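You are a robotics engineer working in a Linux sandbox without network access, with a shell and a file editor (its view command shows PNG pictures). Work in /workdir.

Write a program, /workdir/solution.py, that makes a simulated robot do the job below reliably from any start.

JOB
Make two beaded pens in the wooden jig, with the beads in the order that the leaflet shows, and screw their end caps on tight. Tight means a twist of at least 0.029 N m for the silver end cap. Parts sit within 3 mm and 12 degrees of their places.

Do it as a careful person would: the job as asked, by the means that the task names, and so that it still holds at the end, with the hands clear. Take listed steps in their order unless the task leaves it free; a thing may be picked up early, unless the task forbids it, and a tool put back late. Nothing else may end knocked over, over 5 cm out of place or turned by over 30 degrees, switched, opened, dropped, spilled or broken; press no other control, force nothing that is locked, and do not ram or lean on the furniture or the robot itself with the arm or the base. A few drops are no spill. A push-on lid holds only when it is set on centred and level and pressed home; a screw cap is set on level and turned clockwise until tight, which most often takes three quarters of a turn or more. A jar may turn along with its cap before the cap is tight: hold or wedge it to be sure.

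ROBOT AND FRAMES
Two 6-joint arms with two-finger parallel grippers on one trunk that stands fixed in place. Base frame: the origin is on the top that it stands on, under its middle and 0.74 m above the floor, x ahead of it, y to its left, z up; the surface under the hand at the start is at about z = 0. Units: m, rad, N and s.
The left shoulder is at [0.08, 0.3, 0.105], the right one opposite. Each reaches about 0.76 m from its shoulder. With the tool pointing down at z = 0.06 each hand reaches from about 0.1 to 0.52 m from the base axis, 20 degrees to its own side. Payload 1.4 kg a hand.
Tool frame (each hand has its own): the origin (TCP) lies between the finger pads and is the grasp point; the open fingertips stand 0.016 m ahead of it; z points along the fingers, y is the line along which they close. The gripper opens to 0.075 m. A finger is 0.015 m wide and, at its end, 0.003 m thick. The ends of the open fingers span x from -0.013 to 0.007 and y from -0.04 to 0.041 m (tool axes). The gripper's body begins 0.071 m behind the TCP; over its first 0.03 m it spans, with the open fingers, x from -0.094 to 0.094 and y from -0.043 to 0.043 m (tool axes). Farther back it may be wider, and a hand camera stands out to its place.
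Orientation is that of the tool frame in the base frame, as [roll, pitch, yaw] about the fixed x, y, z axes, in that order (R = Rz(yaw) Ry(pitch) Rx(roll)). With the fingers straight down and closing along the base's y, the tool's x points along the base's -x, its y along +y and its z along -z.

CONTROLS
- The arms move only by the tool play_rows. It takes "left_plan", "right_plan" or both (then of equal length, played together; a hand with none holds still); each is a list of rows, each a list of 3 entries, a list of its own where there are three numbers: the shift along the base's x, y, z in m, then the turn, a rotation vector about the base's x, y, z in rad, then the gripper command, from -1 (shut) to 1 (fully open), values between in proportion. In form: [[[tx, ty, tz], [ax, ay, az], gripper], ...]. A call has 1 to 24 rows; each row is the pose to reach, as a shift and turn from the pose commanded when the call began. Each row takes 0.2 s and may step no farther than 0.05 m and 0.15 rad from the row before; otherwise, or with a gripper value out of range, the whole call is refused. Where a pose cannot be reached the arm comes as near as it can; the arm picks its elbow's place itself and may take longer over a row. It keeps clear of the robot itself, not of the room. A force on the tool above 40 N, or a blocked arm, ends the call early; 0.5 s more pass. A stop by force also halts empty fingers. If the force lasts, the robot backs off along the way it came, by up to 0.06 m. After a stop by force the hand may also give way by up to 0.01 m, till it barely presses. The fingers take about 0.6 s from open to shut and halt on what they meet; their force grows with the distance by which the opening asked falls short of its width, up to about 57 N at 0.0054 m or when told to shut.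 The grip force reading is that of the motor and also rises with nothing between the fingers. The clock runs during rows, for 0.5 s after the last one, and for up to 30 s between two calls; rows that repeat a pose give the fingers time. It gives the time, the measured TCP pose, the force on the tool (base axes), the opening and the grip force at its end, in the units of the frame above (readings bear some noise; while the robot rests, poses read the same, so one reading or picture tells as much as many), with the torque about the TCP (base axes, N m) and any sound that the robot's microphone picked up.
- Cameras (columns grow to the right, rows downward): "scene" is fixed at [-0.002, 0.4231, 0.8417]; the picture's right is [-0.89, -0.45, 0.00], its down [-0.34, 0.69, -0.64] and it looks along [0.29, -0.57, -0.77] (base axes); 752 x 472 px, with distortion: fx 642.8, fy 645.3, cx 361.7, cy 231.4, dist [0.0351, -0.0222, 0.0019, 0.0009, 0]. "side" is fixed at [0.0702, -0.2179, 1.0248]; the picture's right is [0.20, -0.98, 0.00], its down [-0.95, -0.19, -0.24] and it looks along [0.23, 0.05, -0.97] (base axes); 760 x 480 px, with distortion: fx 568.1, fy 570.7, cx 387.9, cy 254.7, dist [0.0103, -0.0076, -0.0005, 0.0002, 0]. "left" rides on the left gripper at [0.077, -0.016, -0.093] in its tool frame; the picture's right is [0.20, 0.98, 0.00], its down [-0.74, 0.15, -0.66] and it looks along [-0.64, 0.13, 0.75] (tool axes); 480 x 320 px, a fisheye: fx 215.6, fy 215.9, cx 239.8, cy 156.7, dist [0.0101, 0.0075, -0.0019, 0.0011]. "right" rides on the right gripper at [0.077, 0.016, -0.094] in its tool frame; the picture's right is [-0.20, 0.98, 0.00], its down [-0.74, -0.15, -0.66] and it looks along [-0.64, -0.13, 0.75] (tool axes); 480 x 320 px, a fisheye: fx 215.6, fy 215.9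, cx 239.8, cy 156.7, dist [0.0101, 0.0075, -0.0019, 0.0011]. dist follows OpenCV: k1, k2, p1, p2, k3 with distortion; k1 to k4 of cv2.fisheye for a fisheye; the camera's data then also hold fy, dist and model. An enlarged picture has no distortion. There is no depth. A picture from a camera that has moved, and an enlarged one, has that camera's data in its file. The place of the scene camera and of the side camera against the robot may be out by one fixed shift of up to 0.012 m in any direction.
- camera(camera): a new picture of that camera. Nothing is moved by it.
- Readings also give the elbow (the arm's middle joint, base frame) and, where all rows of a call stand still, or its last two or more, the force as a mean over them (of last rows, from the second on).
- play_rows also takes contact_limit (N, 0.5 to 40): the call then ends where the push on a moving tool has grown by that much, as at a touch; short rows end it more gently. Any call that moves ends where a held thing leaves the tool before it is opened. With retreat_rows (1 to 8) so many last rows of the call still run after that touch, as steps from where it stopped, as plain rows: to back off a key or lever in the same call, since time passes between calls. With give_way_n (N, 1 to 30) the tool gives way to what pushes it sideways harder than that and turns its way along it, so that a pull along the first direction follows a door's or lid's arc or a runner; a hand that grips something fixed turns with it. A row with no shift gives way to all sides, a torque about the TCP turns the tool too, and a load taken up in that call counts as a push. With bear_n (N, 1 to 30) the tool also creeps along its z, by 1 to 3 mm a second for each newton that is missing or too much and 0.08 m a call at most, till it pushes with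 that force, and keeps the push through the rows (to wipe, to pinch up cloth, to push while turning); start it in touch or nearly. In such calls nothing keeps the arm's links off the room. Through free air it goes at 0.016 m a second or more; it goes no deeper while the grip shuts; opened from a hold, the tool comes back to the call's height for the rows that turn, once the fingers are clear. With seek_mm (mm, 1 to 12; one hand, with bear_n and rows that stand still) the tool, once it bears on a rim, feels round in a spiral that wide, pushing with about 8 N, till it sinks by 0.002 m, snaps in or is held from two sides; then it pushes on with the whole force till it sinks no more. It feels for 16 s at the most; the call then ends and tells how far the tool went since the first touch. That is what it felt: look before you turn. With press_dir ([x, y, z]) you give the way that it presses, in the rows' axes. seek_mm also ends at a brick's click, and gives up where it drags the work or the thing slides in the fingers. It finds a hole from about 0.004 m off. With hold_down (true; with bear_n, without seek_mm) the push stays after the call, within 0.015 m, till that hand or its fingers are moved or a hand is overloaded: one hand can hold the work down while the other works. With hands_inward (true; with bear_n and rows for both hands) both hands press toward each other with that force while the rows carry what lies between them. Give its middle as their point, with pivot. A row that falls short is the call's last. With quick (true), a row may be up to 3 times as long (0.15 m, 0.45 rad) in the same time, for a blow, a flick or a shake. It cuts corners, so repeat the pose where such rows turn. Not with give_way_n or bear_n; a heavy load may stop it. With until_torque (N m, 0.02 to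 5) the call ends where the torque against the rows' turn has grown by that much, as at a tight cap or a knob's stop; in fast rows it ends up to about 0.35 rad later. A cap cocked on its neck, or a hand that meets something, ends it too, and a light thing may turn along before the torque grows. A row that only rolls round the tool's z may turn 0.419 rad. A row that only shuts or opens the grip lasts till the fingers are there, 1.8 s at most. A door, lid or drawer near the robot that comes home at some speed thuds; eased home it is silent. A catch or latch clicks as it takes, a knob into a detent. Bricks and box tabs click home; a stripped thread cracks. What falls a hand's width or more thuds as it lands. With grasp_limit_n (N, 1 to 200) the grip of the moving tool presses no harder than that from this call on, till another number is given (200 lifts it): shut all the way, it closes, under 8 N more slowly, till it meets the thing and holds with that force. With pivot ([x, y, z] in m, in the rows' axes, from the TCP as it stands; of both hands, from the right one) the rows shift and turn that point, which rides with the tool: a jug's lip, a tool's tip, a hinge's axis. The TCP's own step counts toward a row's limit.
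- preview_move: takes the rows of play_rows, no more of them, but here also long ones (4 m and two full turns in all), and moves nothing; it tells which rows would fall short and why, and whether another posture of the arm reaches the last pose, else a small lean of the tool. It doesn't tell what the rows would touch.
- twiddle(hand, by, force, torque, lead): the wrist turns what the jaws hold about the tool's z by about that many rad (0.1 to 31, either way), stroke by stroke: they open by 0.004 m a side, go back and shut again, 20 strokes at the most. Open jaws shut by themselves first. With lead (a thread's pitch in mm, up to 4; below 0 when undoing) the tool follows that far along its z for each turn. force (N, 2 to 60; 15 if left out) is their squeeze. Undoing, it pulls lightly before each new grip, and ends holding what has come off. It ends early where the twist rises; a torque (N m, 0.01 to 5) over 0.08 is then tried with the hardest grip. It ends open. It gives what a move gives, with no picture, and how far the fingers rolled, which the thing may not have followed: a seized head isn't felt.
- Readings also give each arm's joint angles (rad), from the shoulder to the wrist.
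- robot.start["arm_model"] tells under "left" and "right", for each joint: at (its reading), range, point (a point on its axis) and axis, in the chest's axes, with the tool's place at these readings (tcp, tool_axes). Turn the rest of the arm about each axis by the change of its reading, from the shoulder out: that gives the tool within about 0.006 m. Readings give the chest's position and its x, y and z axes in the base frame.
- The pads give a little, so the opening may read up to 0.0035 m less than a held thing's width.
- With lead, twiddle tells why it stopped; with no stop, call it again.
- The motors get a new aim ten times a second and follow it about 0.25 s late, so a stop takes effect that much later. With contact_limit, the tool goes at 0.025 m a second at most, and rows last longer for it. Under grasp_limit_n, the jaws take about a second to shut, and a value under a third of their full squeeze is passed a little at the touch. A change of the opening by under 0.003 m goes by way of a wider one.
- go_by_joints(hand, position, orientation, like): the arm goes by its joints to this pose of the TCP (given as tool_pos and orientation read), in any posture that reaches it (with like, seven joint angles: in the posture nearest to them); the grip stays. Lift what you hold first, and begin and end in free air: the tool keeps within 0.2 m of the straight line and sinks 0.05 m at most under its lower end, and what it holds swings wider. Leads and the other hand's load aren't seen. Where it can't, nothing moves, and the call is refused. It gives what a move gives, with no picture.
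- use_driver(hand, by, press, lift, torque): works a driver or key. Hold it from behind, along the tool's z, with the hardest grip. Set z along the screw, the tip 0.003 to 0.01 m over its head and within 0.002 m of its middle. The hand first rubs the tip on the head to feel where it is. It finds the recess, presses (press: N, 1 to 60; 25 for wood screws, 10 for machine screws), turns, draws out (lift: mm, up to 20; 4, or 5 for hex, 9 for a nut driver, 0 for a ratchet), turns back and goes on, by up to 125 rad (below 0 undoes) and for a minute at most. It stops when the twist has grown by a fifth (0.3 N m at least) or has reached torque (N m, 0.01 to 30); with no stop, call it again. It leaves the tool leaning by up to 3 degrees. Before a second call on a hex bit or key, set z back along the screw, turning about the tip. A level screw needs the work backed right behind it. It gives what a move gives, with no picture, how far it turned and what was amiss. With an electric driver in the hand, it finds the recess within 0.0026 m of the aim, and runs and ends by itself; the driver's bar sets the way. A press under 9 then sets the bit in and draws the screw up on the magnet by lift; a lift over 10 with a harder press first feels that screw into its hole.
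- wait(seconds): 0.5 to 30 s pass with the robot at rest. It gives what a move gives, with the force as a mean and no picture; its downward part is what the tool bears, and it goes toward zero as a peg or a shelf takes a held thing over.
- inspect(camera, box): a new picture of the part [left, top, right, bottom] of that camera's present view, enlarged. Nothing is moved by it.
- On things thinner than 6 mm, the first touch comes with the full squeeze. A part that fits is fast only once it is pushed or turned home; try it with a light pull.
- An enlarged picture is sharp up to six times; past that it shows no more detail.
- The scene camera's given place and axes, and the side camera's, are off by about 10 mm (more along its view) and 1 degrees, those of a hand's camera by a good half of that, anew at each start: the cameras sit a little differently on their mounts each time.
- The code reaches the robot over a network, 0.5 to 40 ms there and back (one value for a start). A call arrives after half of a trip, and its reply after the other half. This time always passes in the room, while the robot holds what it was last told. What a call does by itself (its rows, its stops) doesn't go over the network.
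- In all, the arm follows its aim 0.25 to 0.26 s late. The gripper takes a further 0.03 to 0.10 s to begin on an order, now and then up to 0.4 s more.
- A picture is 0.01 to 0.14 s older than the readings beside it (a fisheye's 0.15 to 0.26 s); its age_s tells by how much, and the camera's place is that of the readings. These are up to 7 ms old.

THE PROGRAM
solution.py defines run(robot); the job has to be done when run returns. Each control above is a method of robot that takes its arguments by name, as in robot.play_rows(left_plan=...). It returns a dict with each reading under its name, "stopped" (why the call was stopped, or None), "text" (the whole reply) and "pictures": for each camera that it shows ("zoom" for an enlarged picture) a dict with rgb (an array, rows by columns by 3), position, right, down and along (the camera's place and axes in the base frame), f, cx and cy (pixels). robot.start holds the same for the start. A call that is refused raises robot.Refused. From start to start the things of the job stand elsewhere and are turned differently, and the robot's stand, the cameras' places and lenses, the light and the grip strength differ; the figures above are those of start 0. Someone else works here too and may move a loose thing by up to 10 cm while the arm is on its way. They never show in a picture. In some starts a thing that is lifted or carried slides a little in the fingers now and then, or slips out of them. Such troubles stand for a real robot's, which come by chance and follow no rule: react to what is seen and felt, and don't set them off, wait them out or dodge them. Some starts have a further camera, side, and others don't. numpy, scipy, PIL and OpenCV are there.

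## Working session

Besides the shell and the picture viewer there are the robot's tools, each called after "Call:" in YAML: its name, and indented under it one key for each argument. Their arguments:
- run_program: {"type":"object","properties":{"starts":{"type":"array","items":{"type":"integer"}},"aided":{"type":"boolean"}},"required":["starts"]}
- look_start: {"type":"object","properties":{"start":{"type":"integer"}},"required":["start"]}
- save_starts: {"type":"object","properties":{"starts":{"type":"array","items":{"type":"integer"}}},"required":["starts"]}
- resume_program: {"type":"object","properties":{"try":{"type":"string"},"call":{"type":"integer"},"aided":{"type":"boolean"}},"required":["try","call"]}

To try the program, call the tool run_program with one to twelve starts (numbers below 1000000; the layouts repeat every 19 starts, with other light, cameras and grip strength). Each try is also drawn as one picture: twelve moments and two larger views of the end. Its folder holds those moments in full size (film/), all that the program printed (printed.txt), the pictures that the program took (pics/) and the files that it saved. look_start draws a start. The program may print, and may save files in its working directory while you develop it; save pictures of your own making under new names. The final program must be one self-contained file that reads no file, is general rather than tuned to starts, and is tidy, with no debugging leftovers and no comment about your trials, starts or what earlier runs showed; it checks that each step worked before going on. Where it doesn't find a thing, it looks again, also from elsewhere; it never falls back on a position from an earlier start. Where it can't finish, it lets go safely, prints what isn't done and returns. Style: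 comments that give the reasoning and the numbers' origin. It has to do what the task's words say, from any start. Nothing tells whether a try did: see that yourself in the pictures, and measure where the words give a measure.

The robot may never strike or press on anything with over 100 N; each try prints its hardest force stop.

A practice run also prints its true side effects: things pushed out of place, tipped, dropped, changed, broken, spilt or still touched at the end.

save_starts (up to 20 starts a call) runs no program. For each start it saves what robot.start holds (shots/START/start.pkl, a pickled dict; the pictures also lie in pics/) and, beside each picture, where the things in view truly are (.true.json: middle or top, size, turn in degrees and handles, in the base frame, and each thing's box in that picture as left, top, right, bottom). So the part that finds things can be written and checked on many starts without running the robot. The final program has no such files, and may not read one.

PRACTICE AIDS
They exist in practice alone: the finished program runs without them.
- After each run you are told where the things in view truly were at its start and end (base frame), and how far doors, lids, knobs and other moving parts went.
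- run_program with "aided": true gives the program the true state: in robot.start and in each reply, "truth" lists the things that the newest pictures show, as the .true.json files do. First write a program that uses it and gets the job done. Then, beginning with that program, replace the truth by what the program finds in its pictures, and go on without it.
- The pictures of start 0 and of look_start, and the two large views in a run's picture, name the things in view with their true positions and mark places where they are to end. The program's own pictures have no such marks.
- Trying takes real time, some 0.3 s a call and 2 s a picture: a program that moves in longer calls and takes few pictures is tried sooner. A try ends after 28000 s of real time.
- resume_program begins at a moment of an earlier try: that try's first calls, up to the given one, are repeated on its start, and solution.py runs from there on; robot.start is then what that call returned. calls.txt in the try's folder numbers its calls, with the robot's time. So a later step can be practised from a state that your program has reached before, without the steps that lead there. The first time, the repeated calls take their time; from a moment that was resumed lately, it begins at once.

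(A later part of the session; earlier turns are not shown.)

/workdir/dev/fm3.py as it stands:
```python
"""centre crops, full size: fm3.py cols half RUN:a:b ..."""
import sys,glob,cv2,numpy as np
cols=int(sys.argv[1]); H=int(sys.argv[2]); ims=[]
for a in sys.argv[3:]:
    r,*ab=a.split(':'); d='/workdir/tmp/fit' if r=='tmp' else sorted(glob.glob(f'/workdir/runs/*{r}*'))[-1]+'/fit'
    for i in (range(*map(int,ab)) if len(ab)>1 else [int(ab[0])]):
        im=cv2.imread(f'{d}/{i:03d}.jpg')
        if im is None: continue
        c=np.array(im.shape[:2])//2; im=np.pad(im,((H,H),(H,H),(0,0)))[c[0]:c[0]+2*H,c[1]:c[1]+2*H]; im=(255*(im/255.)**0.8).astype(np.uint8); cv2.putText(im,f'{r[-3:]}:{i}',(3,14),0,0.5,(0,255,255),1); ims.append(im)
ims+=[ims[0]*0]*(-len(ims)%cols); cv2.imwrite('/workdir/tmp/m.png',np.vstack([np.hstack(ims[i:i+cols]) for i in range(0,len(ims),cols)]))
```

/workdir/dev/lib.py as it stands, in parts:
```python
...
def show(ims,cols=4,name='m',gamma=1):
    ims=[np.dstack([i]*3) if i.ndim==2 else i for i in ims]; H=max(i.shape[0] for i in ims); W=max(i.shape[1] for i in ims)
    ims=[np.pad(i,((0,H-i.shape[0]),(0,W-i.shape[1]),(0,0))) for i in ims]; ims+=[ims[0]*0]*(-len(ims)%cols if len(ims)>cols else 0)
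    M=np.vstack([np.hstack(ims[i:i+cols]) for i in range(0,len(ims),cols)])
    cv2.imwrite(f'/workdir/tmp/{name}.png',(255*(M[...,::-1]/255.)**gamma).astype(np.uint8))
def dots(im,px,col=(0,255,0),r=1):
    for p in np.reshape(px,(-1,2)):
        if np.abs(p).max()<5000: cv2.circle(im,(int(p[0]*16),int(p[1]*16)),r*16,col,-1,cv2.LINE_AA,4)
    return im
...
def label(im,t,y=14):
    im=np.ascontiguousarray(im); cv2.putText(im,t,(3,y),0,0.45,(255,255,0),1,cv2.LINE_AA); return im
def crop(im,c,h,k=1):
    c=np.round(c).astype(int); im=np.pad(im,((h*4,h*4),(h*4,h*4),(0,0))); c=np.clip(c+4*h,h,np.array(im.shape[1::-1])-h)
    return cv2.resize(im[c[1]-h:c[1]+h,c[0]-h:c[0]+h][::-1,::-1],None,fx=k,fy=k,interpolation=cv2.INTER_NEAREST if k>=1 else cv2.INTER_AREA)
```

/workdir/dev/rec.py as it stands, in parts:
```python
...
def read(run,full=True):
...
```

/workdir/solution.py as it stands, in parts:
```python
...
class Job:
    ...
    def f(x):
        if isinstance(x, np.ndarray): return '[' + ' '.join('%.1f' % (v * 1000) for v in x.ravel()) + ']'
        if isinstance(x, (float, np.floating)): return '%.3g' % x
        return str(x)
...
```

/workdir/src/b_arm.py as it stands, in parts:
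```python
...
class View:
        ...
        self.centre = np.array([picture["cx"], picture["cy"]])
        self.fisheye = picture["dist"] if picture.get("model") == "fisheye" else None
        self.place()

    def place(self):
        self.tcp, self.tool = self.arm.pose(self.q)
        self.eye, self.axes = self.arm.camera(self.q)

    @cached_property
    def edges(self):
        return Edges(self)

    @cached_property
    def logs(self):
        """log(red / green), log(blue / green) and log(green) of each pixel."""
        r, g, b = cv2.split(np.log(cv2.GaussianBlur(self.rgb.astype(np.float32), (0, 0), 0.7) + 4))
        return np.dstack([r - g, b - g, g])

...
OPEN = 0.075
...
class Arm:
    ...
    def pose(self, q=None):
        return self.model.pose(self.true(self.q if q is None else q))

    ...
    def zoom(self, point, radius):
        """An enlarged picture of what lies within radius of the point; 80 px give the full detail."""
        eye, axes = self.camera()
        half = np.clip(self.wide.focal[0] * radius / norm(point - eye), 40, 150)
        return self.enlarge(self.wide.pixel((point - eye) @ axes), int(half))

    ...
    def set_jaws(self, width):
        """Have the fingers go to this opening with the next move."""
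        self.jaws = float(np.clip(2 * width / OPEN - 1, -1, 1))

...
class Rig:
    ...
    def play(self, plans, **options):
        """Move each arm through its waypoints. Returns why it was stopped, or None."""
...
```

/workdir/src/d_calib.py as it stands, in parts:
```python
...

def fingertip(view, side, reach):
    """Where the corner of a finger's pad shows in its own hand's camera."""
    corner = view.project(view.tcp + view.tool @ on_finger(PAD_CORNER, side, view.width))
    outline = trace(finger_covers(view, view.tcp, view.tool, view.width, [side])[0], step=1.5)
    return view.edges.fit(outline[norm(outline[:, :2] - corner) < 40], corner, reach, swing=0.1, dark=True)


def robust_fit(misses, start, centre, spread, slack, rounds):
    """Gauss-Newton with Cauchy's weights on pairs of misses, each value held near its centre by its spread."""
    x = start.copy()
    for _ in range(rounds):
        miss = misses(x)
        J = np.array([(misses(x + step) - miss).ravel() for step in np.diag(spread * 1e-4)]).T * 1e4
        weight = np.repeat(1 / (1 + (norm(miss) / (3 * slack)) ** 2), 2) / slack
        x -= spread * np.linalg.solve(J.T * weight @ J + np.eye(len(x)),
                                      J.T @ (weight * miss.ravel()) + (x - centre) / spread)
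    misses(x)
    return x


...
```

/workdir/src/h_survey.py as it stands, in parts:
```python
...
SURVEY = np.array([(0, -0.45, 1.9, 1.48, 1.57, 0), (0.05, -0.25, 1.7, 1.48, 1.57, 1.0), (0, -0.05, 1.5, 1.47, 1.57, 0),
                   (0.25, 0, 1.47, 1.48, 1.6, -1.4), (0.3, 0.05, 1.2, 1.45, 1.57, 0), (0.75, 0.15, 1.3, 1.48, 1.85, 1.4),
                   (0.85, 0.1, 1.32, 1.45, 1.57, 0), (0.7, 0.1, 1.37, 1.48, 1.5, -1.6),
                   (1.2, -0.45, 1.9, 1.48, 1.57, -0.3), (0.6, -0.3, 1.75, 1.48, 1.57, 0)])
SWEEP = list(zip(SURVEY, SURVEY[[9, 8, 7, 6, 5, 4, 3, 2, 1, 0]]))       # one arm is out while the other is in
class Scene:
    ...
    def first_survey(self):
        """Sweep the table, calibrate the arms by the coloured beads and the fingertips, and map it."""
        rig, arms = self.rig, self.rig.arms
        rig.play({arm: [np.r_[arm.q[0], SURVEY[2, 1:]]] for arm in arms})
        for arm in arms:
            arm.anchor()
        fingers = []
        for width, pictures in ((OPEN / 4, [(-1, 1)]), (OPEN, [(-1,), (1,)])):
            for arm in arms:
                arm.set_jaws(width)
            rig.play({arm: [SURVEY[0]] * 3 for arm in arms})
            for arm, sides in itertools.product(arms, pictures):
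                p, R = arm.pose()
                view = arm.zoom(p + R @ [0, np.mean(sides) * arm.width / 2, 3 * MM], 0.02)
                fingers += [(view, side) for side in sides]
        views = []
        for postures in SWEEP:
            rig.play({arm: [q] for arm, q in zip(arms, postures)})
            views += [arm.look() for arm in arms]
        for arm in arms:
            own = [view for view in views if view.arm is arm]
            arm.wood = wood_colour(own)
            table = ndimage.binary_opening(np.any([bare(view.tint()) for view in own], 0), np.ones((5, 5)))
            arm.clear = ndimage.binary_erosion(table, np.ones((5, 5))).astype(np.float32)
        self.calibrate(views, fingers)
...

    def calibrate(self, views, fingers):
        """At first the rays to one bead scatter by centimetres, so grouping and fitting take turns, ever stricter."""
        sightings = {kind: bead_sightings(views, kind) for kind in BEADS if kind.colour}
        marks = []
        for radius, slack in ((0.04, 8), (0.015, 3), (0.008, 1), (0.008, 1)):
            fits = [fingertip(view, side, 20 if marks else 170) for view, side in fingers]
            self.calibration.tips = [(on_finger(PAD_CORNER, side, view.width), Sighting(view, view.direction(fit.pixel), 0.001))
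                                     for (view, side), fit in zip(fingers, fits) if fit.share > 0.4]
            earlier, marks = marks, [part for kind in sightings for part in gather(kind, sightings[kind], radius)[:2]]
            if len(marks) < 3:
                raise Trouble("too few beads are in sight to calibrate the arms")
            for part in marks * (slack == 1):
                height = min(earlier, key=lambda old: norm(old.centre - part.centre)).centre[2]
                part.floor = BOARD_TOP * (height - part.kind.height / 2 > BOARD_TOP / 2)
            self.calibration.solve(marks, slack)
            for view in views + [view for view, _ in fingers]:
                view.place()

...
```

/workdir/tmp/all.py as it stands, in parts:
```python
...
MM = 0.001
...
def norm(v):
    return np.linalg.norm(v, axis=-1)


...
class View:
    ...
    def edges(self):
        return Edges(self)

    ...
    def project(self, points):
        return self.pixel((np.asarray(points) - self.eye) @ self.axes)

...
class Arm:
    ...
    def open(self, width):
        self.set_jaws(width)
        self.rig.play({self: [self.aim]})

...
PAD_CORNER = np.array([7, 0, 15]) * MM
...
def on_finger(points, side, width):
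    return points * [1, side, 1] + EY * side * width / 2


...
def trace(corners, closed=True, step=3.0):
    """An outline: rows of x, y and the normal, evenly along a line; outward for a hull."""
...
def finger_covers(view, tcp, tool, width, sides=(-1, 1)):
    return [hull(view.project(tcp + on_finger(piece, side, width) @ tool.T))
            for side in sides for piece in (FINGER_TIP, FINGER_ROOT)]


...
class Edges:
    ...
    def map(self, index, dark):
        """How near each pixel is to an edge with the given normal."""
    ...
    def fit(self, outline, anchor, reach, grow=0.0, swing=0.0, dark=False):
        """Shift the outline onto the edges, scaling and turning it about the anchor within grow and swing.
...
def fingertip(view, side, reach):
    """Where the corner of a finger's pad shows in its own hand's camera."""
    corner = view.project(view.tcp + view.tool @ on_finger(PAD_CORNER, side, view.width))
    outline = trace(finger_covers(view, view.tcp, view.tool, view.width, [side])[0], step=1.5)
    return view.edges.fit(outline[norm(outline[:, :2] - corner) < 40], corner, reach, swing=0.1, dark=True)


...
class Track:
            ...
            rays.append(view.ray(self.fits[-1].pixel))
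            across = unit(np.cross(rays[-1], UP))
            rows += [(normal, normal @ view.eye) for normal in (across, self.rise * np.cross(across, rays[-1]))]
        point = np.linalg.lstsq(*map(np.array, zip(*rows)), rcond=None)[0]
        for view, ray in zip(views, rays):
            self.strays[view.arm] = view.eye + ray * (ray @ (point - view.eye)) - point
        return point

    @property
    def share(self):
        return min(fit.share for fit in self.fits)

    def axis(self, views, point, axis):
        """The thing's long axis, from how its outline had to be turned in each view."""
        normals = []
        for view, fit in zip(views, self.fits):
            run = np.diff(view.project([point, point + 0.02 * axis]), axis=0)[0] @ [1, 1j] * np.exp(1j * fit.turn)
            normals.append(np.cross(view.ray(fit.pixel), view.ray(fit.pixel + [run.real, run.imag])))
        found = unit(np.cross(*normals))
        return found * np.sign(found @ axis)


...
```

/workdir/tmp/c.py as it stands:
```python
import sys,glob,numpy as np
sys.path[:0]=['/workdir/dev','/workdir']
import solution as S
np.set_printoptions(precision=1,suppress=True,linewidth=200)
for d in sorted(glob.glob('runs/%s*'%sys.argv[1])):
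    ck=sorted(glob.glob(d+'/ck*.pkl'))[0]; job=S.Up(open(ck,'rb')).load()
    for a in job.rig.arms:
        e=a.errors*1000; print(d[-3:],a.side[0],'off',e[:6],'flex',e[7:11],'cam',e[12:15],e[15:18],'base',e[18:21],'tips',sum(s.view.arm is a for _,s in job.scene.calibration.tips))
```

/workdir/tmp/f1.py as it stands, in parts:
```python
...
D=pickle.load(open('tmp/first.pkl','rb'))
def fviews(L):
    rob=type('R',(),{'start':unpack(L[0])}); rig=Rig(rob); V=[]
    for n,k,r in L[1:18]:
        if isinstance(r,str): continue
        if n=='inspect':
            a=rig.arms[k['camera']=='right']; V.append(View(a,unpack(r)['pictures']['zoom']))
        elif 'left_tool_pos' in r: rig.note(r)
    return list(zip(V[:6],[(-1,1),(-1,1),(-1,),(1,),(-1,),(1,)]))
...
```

View /workdir/tmp/m.png

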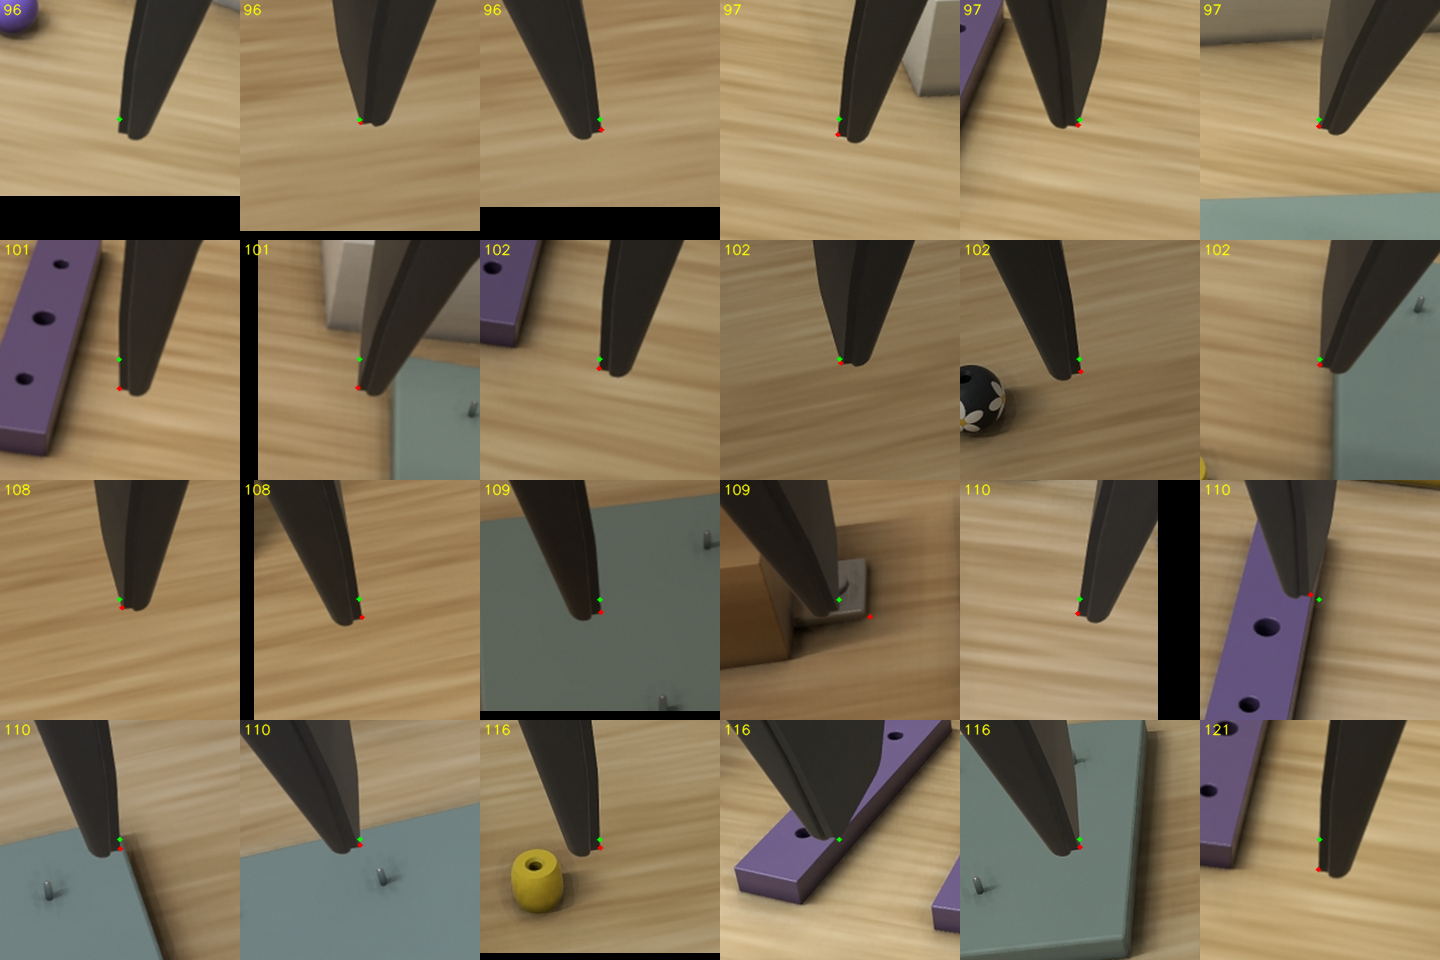

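```bash
cd /workdir; cat > tmp/f2.py <<'E'
exec(open('tmp/f1.py').read().split('def fingertip2')[0])
def flat(v,k):
    w=copy.copy(v); w.__dict__.pop('edges',None); value=v.rgb.max(2)
    w.rgb=np.dstack([np.minimum(value,k*np.percentile(value,15))]*3); return w
ims=[]
for s,L in D.items():
    row=[]
    for v,sides in fviews(L):
        for side in sides:
            f0=fingertip(v,side,170); w=flat(v,2.0); f=fingertip(w,side,170)
            row.append('%.2f/%.1f%s'%(f.share,norm(f.pixel-f0.pixel),'' if norm(f.pixel-f0.pixel)<1.5 else '!'))
            if norm(f.pixel-f0.pixel)>=2.5: ims.append(label(crop(dots(dots((w.rgb*1.5).clip(0,255).astype(np.uint8),f0.pixel,(255,0,0),2),f.pixel,(0,255,0),2),f.pixel,100),str(s)))
    print(s,*row)
show(ims[:24],6)
E
python3 tmp/f2.py
```

```text
105 0.66/1.1 0.71/1.4 0.79/2.3! 0.67/1.2 0.74/1.3 0.91/1.8! 0.83/1.3 0.78/1.7!
96 0.63/123.9! 0.70/1.5 0.69/1.3 0.62/0.9 0.66/1.9! 0.86/1.2 0.84/1.3 0.71/0.9
97 0.65/0.9 0.70/1.2 0.84/1.5! 0.70/1.0 0.67/1.4 0.80/1.2 0.74/0.6 0.80/0.3
101 0.62/1.4 0.74/130.6! 0.72/1.2 0.66/0.6 0.48/2.4! 0.89/2.0! 0.90/1.4 0.74/0.5
111 0.73/0.7 0.85/1.2 0.73/1.5! 0.65/1.3 0.71/0.4 0.76/0.8 0.90/1.4 0.74/0.2
102 0.65/1.4 0.72/97.5! 0.70/0.9 0.63/0.7 0.69/0.8 0.90/2.0! 0.86/0.7 0.74/0.6
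108 0.67/1.2 0.68/1.8! 0.62/2.0! 0.62/27.1! 0.83/0.7 0.89/2.2! 0.74/0.9 0.70/1.1
109 0.67/0.9 0.80/1.3 0.71/0.9 0.62/21.8! 0.74/0.9 0.86/0.9 0.86/1.5 0.65/0.9
110 0.61/18.7! 0.67/0.5 0.71/1.0 0.67/0.3 0.76/0.7 0.78/1.0 0.91/1.1 0.72/0.5
116 0.79/1.3 0.86/1.4 0.76/0.8 0.66/12.7! 0.69/0.9 0.73/195.3! 0.89/0.7 0.67/0.9
121 0.60/18.8! 0.71/90.2! 0.67/2.0! 0.62/23.3! 0.71/0.6 0.89/2.0! 0.84/1.7! 0.64/2.1!
124 0.66/1.2 0.74/1.1 0.71/1.7! 0.65/1.3 0.66/1.4 0.89/1.7! 0.89/1.7! 0.71/1.4
127 0.66/0.7 0.71/1.2 0.71/1.6! 0.64/1.2 0.67/1.1 0.84/1.8! 0.90/1.4 0.71/1.1
129 0.66/0.9 0.74/0.1 0.70/1.3 0.65/1.0 0.72/0.7 0.85/1.2 0.88/1.2 0.85/1.5
135 0.61/21.4! 0.71/1.6! 0.74/1.8! 0.68/1.7! 0.59/14.3! 0.80/1.4 0.86/1.5 0.87/0.8
140 0.63/0.6 0.74/98.9! 0.68/1.5 0.64/1.1 0.59/11.9! 0.92/1.2 0.89/1.3 0.80/1.3
143 0.65/0.8 0.73/0.4 0.68/1.9! 0.63/1.4 0.68/1.4 0.89/1.1 0.83/1.4 0.70/1.2
146 0.66/1.1 0.72/1.6! 0.70/1.2 0.61/0.6 0.77/1.3 0.90/2.0! 0.75/0.7 0.72/105.9!
190 0.62/35.7! 0.74/0.8 0.68/0.9 0.64/0.9 0.87/0.9 0.88/0.6 0.89/0.9 0.87/1.1
191 0.61/19.1! 0.72/1.2 0.70/1.5 0.66/1.3 0.62/1.9! 0.78/0.9 0.90/1.6! 0.76/1.6!
193 0.67/1.5! 0.74/1.4 0.70/1.1 0.63/0.8 0.89/0.2 0.89/2.2! 0.87/1.1 0.80/0.3
194 0.65/141.3! 0.71/0.7 0.69/1.5 0.63/23.1! 0.70/0.6 0.85/0.2 0.82/1.5! 0.61/11.0!
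197 0.71/0.8 0.82/1.3 0.84/1.6! 0.68/0.8 0.89/0.1 0.84/1.0 0.80/0.7 0.77/0.6
203 0.63/0.4 0.73/0.7 0.75/1.0 0.67/1.1 0.68/0.5 0.81/1.0 0.89/1.0 0.75/0.9
```

View /workdir/tmp/m.png

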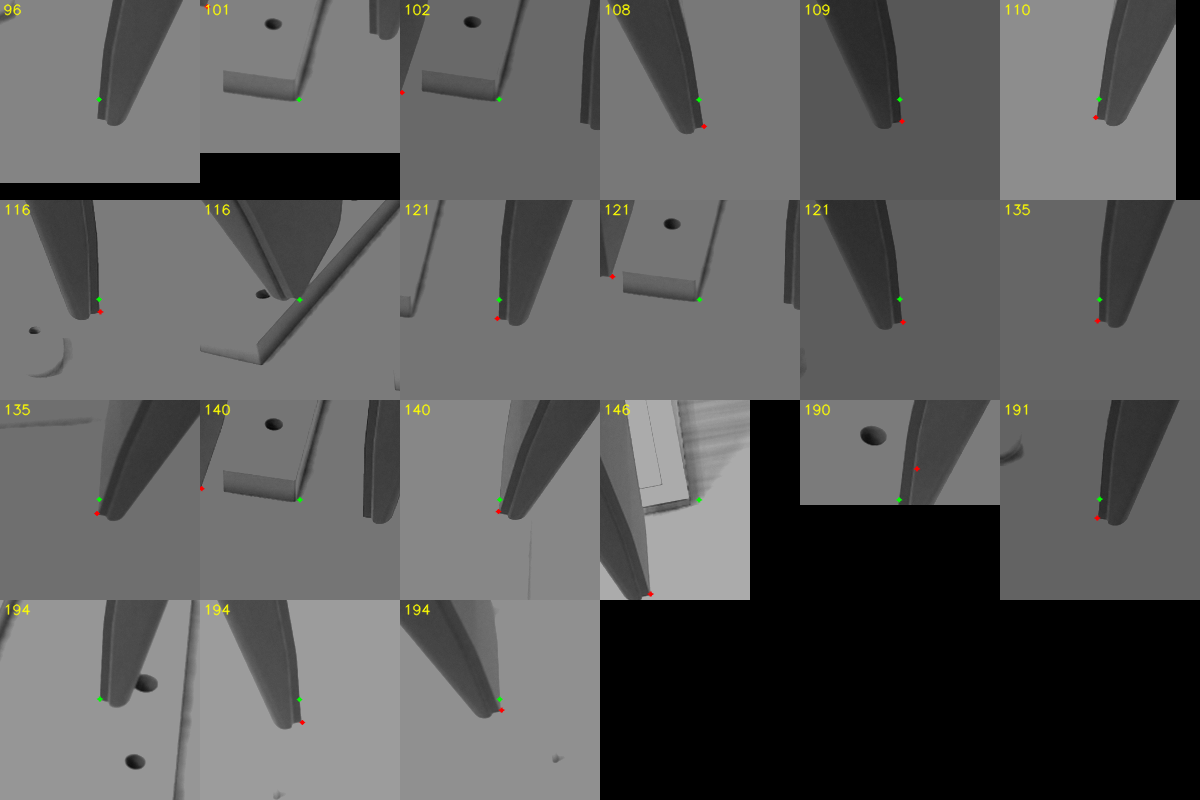

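```bash
cd /workdir; cat > tmp/f3.py <<'E'
exec(open('tmp/f1.py').read().split('def fingertip2')[0])
def fingertip2(view, side):
    corner = view.project(view.tcp + view.tool @ on_finger(PAD_CORNER, side, view.width))
    cover = finger_covers(view, view.tcp, view.tool, view.width, [side])[0]
    value = cv2.blur(view.rgb.max(2), (3,3)).astype(np.float32)
    dark = np.clip(2.5 - value / np.percentile(value, 15), 0, 1)
    inside = cv2.fillConvexPoly(np.zeros((81,81), np.float32), np.round(cover - corner + 40).astype(int), 1)
    kernel = (inside - cv2.GaussianBlur(inside,(0,0),6)) * (np.hypot(*np.mgrid[-40:41,-40:41])<36)
    kernel = np.where(kernel>0, kernel/kernel[kernel>0].sum(), -kernel/kernel[kernel<0].sum()).astype(np.float32)
    score = cv2.filter2D(dark, -1, kernel, borderType=cv2.BORDER_REPLICATE)
    grid = np.dstack(np.meshgrid(*map(np.arange, view.size)))
    score = score * (norm(grid - corner) < 190)
    start = grid.reshape(-1, 2)[score.argmax()]
    outline = trace(cover, step=1.5)
    tip = outline[norm(outline[:, :2] - corner) < 40] + np.r_[start - corner, 0, 0]
    return view.edges.fit(tip, start.astype(float), 5, swing=0.1, dark=True), score.max(), start, corner
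ims=[]
for s,L in D.items():
    row=[]
    for v,sides in fviews(L):
        for side in sides:
            f0=fingertip(v,side,170); f,sc,st,c=fingertip2(v,side)
            row.append('%.2f/%.2f/%d/%d%s'%(sc,f.share,norm(f.pixel-st),norm(f.pixel-c),'' if norm(f.pixel-f0.pixel)<1.5 else '!%d'%norm(f.pixel-f0.pixel)))
            if norm(f.pixel-f0.pixel)>=1.5 or sc<0.4: ims.append(label(crop(dots(dots(v.rgb.copy(),f0.pixel,(255,0,0),2),f.pixel,(0,255,0),2),f.pixel,100),str(s)))
    print(s,*row)
show(ims[:24],6)
E
python3 tmp/f3.py
```

```text
105 0.78/0.71/1/59 0.81/0.85/1/58 0.85/0.87/2/23 0.78/0.82/1/13 0.83/0.88/1/57 0.88/0.88/2/53 0.83/0.78/1/35 0.86/0.90/1/17
96 0.72/0.65/2/38!142 0.76/0.74/2/40 0.77/0.73/2/48 0.71/0.64/2/45 0.71/0.73/1/34 0.74/0.89/1/42 0.86/0.89/1/49 0.81/0.77/1/37
97 0.69/0.64/1/33 0.77/0.72/2/34 0.85/0.87/2/35 0.80/0.87/1/37 0.77/0.70/1/38 0.87/0.82/1/37 0.80/0.69/1/48 0.78/0.79/1/57
101 0.68/0.65/3/83 0.80/0.75/2/66 0.82/0.78/1/31 0.77/0.65/0/32 0.64/0.69/1/98 0.88/0.92/2/40 0.88/0.91/1/29 0.82/0.77/1/31
111 0.83/0.80/1/55 0.86/0.84/1/63 0.83/0.84/1/39 0.77/0.68/1/36 0.79/0.78/0/37 0.61/0.72/0/132!200 0.83/0.87/1/37 0.52/0.77/0/31
102 0.75/0.69/1/38 0.82/0.79/2/31 0.76/0.74/2/49 0.71/0.63/1/47 0.69/0.74/0/37 0.90/0.91/2/24 0.86/0.89/0/51 0.82/0.77/1/36
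108 0.77/0.71/1/44 0.82/0.85/1/41 0.69/0.72/1/70 0.65/0.67/1/58 0.64/0.64/4/189!179 0.89/0.85/2/35 0.82/0.80/1/79 0.79/0.74/1/38
109 0.80/0.78/1/22 0.85/0.86/2/27 0.77/0.74/1/2 0.73/0.66/1/8 0.80/0.86/1/13 0.79/0.82/2/33 0.86/0.90/2/7 0.60/0.45/5/180!228
110 0.69/0.65/1/81 0.47/0.72/2/137!220 0.82/0.76/1/24 0.71/0.66/1/31 0.82/0.79/0/66 0.84/0.83/1/85 0.88/0.91/1/16 0.79/0.75/0/35
116 0.81/0.83/2/70 0.86/0.84/2/81 0.85/0.82/1/65 0.75/0.67/1/74 0.76/0.82/1/46 0.61/0.71/1/131 0.85/0.89/1/55 0.73/0.71/0/74
121 0.72/0.67/2/73 0.80/0.75/1/66 0.72/0.74/2/20 0.71/0.66/2/15 0.62/0.71/0/76 0.89/0.91/1/50 0.87/0.90/1/25 0.69/0.73/2/11
124 0.78/0.71/1/45 0.86/0.87/1/44 0.83/0.81/1/31 0.76/0.68/1/30 0.74/0.75/1/38 0.88/0.85/2/43 0.86/0.90/1/28 0.84/0.80/0/27
127 0.75/0.66/0/5 0.78/0.72/1/9 0.83/0.80/1/57 0.76/0.68/0/59 0.64/0.56/4/188!180 0.88/0.90/1/13 0.85/0.90/1/50 0.82/0.75/0/55
129 0.74/0.67/0/60 0.65/0.74/0/61 0.82/0.78/1/81 0.73/0.67/1/86 0.81/0.75/0/52 0.89/0.89/1/59 0.86/0.88/0/69 0.85/0.89/1/84
135 0.70/0.64/2/57 0.78/0.74/2/42 0.84/0.88/1/5 0.80/0.79/1/11 0.66/0.71/1/71 0.68/0.74/1/24 0.83/0.82/1/19 0.81/0.89/0/27
140 0.72/0.66/2/71 0.82/0.77/2/58 0.78/0.77/2/45 0.72/0.66/2/48 0.73/0.70/1/81 0.90/0.91/2/39 0.86/0.90/1/36 0.84/0.89/1/51
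143 0.74/0.66/1/61 0.79/0.75/0/60 0.76/0.73/1/76 0.72/0.65/1/77 0.78/0.79/2/56 0.88/0.91/2/55 0.86/0.88/1/69 0.78/0.73/0/73
146 0.80/0.73/1/14 0.83/0.85/2/15 0.77/0.73/2/47 0.68/0.61/2/72 0.80/0.86/0/19 0.89/0.86/2/21 0.85/0.81/1/32 0.67/0.67/1/104
190 0.49/0.86/5/100!39 0.66/0.80/1/96 0.78/0.83/1/42 0.74/0.69/2/46 0.84/0.87/2/105 0.71/0.78/1/85 0.86/0.88/2/33 0.86/0.88/1/52
191 0.73/0.67/1/32 0.78/0.74/3/27 0.83/0.83/1/20 0.76/0.69/1/24 0.72/0.72/1/36 0.82/0.84/1/25 0.86/0.89/1/12 0.85/0.87/1/30
193 0.76/0.70/1/30 0.83/0.83/2/23 0.79/0.75/1/62 0.76/0.65/0/66 0.56/0.89/1/42 0.89/0.87/2/6 0.87/0.89/1/53 0.76/0.84/0/63
194 0.72/0.65/0/77!141 0.64/0.71/5/87 0.76/0.72/2/18 0.71/0.67/2/23 0.63/0.70/1/83 0.43/0.66/1/15!72 0.86/0.90/1/23 0.71/0.72/1/32
197 0.80/0.81/2/89 0.78/0.83/1/85 0.86/0.87/1/72 0.82/0.81/1/69 0.43/0.89/1/88 0.85/0.82/2/74 0.80/0.78/2/73 0.85/0.84/0/58
203 0.69/0.64/0/48 0.80/0.73/1/45 0.85/0.84/1/12 0.78/0.70/1/13 0.65/0.66/4/190!136 0.87/0.88/1/45 0.86/0.89/1/10 0.84/0.82/1/15
```

View /workdir/tmp/m.png

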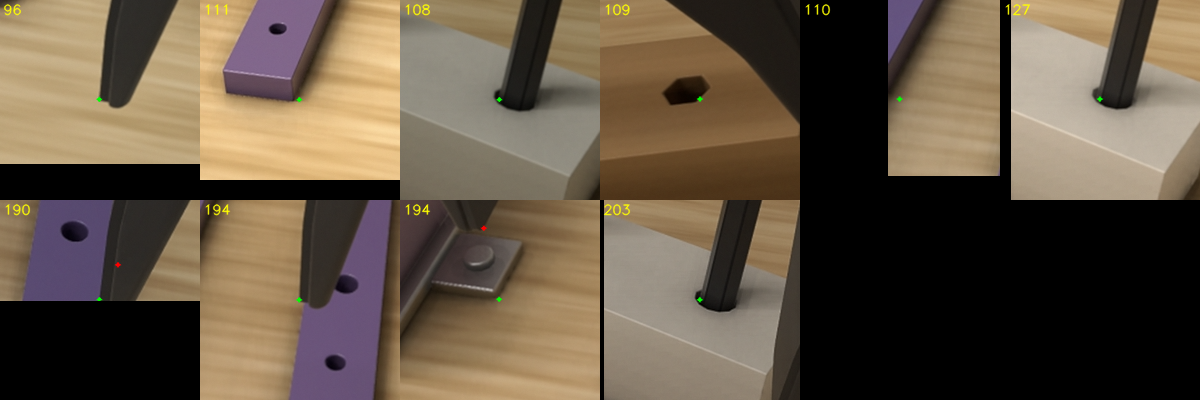

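```bash
cd /workdir; python3 - <<'E'
import re
p='src/d_calib.py'; s=open(p).read()
a=s.index('def fingertip('); b=s.index('def robust_fit')
s=s[:a]+'''def fingertip(view, side, reach):
    """Where the corner of a finger's pad shows in its own hand's camera: first by its dark shape, then by its edges."""
    corner = view.project(view.tcp + view.tool @ on_finger(PAD_CORNER, side, view.width))
    cover = finger_covers(view, view.tcp, view.tool, view.width, [side])[0] - corner
    value = cv2.blur(view.rgb.max(2), (3, 3)).astype(np.float32)
    inside = cv2.fillConvexPoly(np.zeros((81, 81), np.float32), np.round(cover + 40).astype(int), 1)
    rim = (inside - cv2.GaussianBlur(inside, (0, 0), 6)) * (np.hypot(*np.mgrid[-40:41, -40:41]) < 36)
    rim /= np.where(rim > 0, rim[rim > 0].sum(), -rim[rim < 0].sum())
    score = cv2.filter2D(np.clip(2.5 - value / np.percentile(value, 15), 0, 1), -1, rim, borderType=cv2.BORDER_REPLICATE)
    start = view.grid[np.unravel_index(np.argmax(score * (norm(view.grid - corner) < reach)), score.shape)]
    outline = trace(cover + start, step=1.5)
    return view.edges.fit(outline[norm(outline[:, :2] - start) < 40], start, 5, swing=0.1, dark=True)


'''+s[b:]
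open(p,'w').write(s)
p='src/b_arm.py'; s=open(p).read()
s=s.replace('''    @cached_property
    def logs(self):''','''    @property
    def grid(self):
        return np.dstack(np.meshgrid(*map(np.arange, self.size)))

    @cached_property
    def logs(self):''')
open(p,'w').write(s)
p='src/c_shape.py'; s=open(p).read()
s=s.replace("grid = np.dstack(np.meshgrid(*map(np.arange, view.size)))","grid = view.grid")
open(p,'w').write(s)
p='src/h_survey.py'; s=open(p).read()
a=s.index("        fingers = []\n"); b=s.index("        views = []\n        for postures in SWEEP")
s=s[:a]+"        fingers = self.picture_fingers(OPEN / 4, [(-1, 1)]) + self.picture_fingers(OPEN, [(-1,), (1,)])\n"+s[b:]
s=s.replace('''    def calibrate(self, views, fingers):''','''    def picture_fingers(self, width, groups):
        """Pairs of a picture and the side of a fingertip in it.

        The dark fingers ride with the camera, so the brighter of two pictures rids them of dark things behind.
        """
        pictures = {}
        for q in SURVEY[[1, 0]]:
            for arm in self.rig.arms:
                arm.set_jaws(width)
            self.rig.play({arm: [q] * 2 for arm in self.rig.arms})
            for arm, sides in itertools.product(self.rig.arms, groups):
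                p, R = arm.pose()
                view = arm.zoom(p + R @ [4 * MM, np.mean(sides) * width / 2, 10 * MM], 0.02)
                view.rgb = np.maximum(view.rgb, pictures.get((arm, sides), view).rgb)
                pictures[arm, sides] = view
        return [(view, side) for (_, sides), view in pictures.items() for side in sides]

    def calibrate(self, views, fingers):''')
s=s.replace("20 if marks else 170","25 if marks else 140")
open(p,'w').write(s)
E
dev/lg.sh 049_start190 'STEP thread|rod|dip| on |TROUBLE' 170 | head -40;  dev/lg.sh 049_start191 'STEP thread|rod|dip| on |TROUBLE' 170 | tail -22
```

```text
== 049_start190
145/146s f25 STEP thread
155/158s f27 rod 0.725 0.844 [-1.8 1.1 6.8] [5.3 0.0 17.3] [326.0 -131.1 156.0] [-0.1 0.2 -0.4] [0.4 -0.6 1.2]
164/163s f29 rod 0.714 0.828 [-0.6 0.4 2.5] [5.3 -0.0 17.0] [325.9 -131.0 156.4] [-0.2 0.2 -0.4] [0.5 -0.7 1.5]
168/165s f31 dip [1.0 -1.8 -7.2] 0.748 [1.0 -1.8 -7.3] [0.3 -0.2 1.1]
172/168s f32 on 0.828 [1.2 0.2 2.4] True
181/179s f33 STEP thread
189/185s f35 rod 0.65 0.799 [0.6 0.8 13.0] [6.3 -0.1 16.0] [325.0 -50.7 151.7] [-0.2 0.2 -0.5] [1.8 -1.6 3.9]
199/191s f37 rod 0.671 0.858 [-0.7 0.7 0.3] [6.4 -0.0 16.3] [324.4 -49.9 151.7] [-0.2 0.1 -0.4] [1.7 -1.5 4.5]
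206/195s f39 rod 0.631 0.846 [-0.6 0.8 2.9] [6.4 -0.0 16.1] [324.3 -50.1 151.4] [-0.2 0.2 -0.4] [1.8 -1.6 4.6]
210/197s f41 dip [-0.3 0.7 -8.1] 0.701 [-0.4 0.7 -8.0] [0.2 1.7 -1.5]
214/201s f42 on 0.867 [0.5 2.6 6.8] True
223/211s f43 STEP thread
233/222s f45 rod 0.719 0.723 [0.9 0.5 5.6] [6.7 -0.2 16.5] [326.3 -131.0 158.4] [-0.4 -0.2 -0.8] [-0.5 -0.2 -1.0]
241/227s f47 rod 0.689 0.747 [-0.7 -0.3 3.3] [6.8 -0.2 16.2] [326.4 -131.0 158.5] [-0.4 -0.2 -0.9] [-0.6 -0.3 -1.2]
245/229s f49 dip [0.4 0.3 -5.4] 0.728 [0.2 0.2 -5.4] [-0.5 0.0 0.8]
249/232s f50 on 0.695 [-0.2 -0.4 1.3] False
255/239s f51 on 0.69 [0.1 -0.1 0.3] True
264/250s f52 STEP thread
272/257s f54 rod 0.71 0.758 [-1.0 1.1 15.1] [7.5 -0.1 15.6] [324.5 -50.3 144.9] [-0.1 0.1 -0.3] [1.1 -1.0 2.4]
279/261s f56 rod 0.744 0.853 [-0.6 0.3 2.6] [7.9 -0.1 15.7] [324.9 -50.2 144.8] [-0.0 0.0 -0.1] [1.1 -1.0 2.8]
283/263s f58 dip [-0.5 -0.2 -8.3] 0.597 [-0.1 -0.5 -8.3] [-1.0 0.9 -0.2]
287/267s f59 on 0.462 [-1.6 0.0 -1.2] False
293/274s f60 on 0.411 [-0.8 1.3 -2.4] False
297/279s f61 on 0.365 [-0.5 0.2 -2.3] False
297/279s f61 TROUBLE the daisy bead did not stay on the rod 
401/374s f66 TROUBLE the daisy bead is not where it was seen 
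505/471s f71 TROUBLE the daisy bead is not where it was seen 
615/575s f76 TROUBLE the daisy bead is not where it was seen 
715/674s f78 TROUBLE the right arm finds no free way 
719/676s f78 TROUBLE the left arm finds no free way 
724/681s f78 TROUBLE the left arm finds no free way 
724/681s f78 TROUBLE the daisy bead is out of reach 
813/759s f78 TROUBLE the right arm finds no free way 
826/780s f81 TROUBLE the daisy bead is not where it was seen 
923/872s f84 TROUBLE the daisy bead is not where it was seen 
1007/943s f84 TROUBLE no daisy bead is to be seen 
1111/1043s f89 TROUBLE the daisy bead is not where it was seen 
1207/1132s f92 TROUBLE the daisy bead is not where it was seen 
1311/1229s f97 TROUBLE the daisy bead is not where it was seen 
640/717s f132 dip [3.8 -2.4 -1.2] 0.723 [3.9 -2.5 -1.1] [-1.0 0.4 0.5]
647/722s f134 rod 0.729 0.333 [0.6 -1.4 0.6] [6.3 0.1 16.4] [371.8 104.4 164.1] [-0.1 0.0 -0.2] [0.3 -0.2 0.8]
657/728s f136 rod 0.729 0.531 [-0.1 -0.1 1.0] [6.0 0.2 16.6] [371.3 104.6 165.7] [-0.1 0.1 -0.4] [-0.0 0.0 -0.1]
661/730s f138 dip [1.2 -0.7 -7.9] 0.765 [1.2 -0.6 -7.9] [-0.5 -0.4 0.0]
665/734s f139 on 0.404 [-2.0 1.3 5.3] True
691/762s f143 on 0.321 [-1.0 -0.3 -4.1] True
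697/769s f144 on 0.234 [-0.1 -2.0 -4.1] True
697/769s f144 TROUBLE the cap has come off 
786/846s f144 TROUBLE the left arm finds no free way 
800/864s f147 TROUBLE the end cap is not where it was seen 
905/966s f152 TROUBLE the end cap is not where it was seen 
989/1037s f152 TROUBLE the end cap is out of reach 
1085/1128s f155 TROUBLE the end cap is not where it was seen 
1189/1222s f160 TROUBLE the end cap is not where it was seen 
1293/1319s f165 TROUBLE the end cap is not where it was seen 
1397/1416s f170 TROUBLE the end cap is not where it was seen 
1493/1502s f173 TROUBLE the end cap is not where it was seen 
1597/1594s f178 TROUBLE the end cap is not where it was seen 
1693/1680s f181 TROUBLE the end cap is not where it was seen 
1789/1765s f184 TROUBLE the end cap is not where it was seen 
1911/1875s f189 TROUBLE the end cap is not where it was seen 
2007/1960s f192 TROUBLE the end cap is not where it was seen 
```

```bash
cd /workdir; python3 dev/fm3.py 4 190 049_start190:33:37 049_start190:52:56 049_start191:128:132 049_start193:60:64
```

```text
(no output)
```

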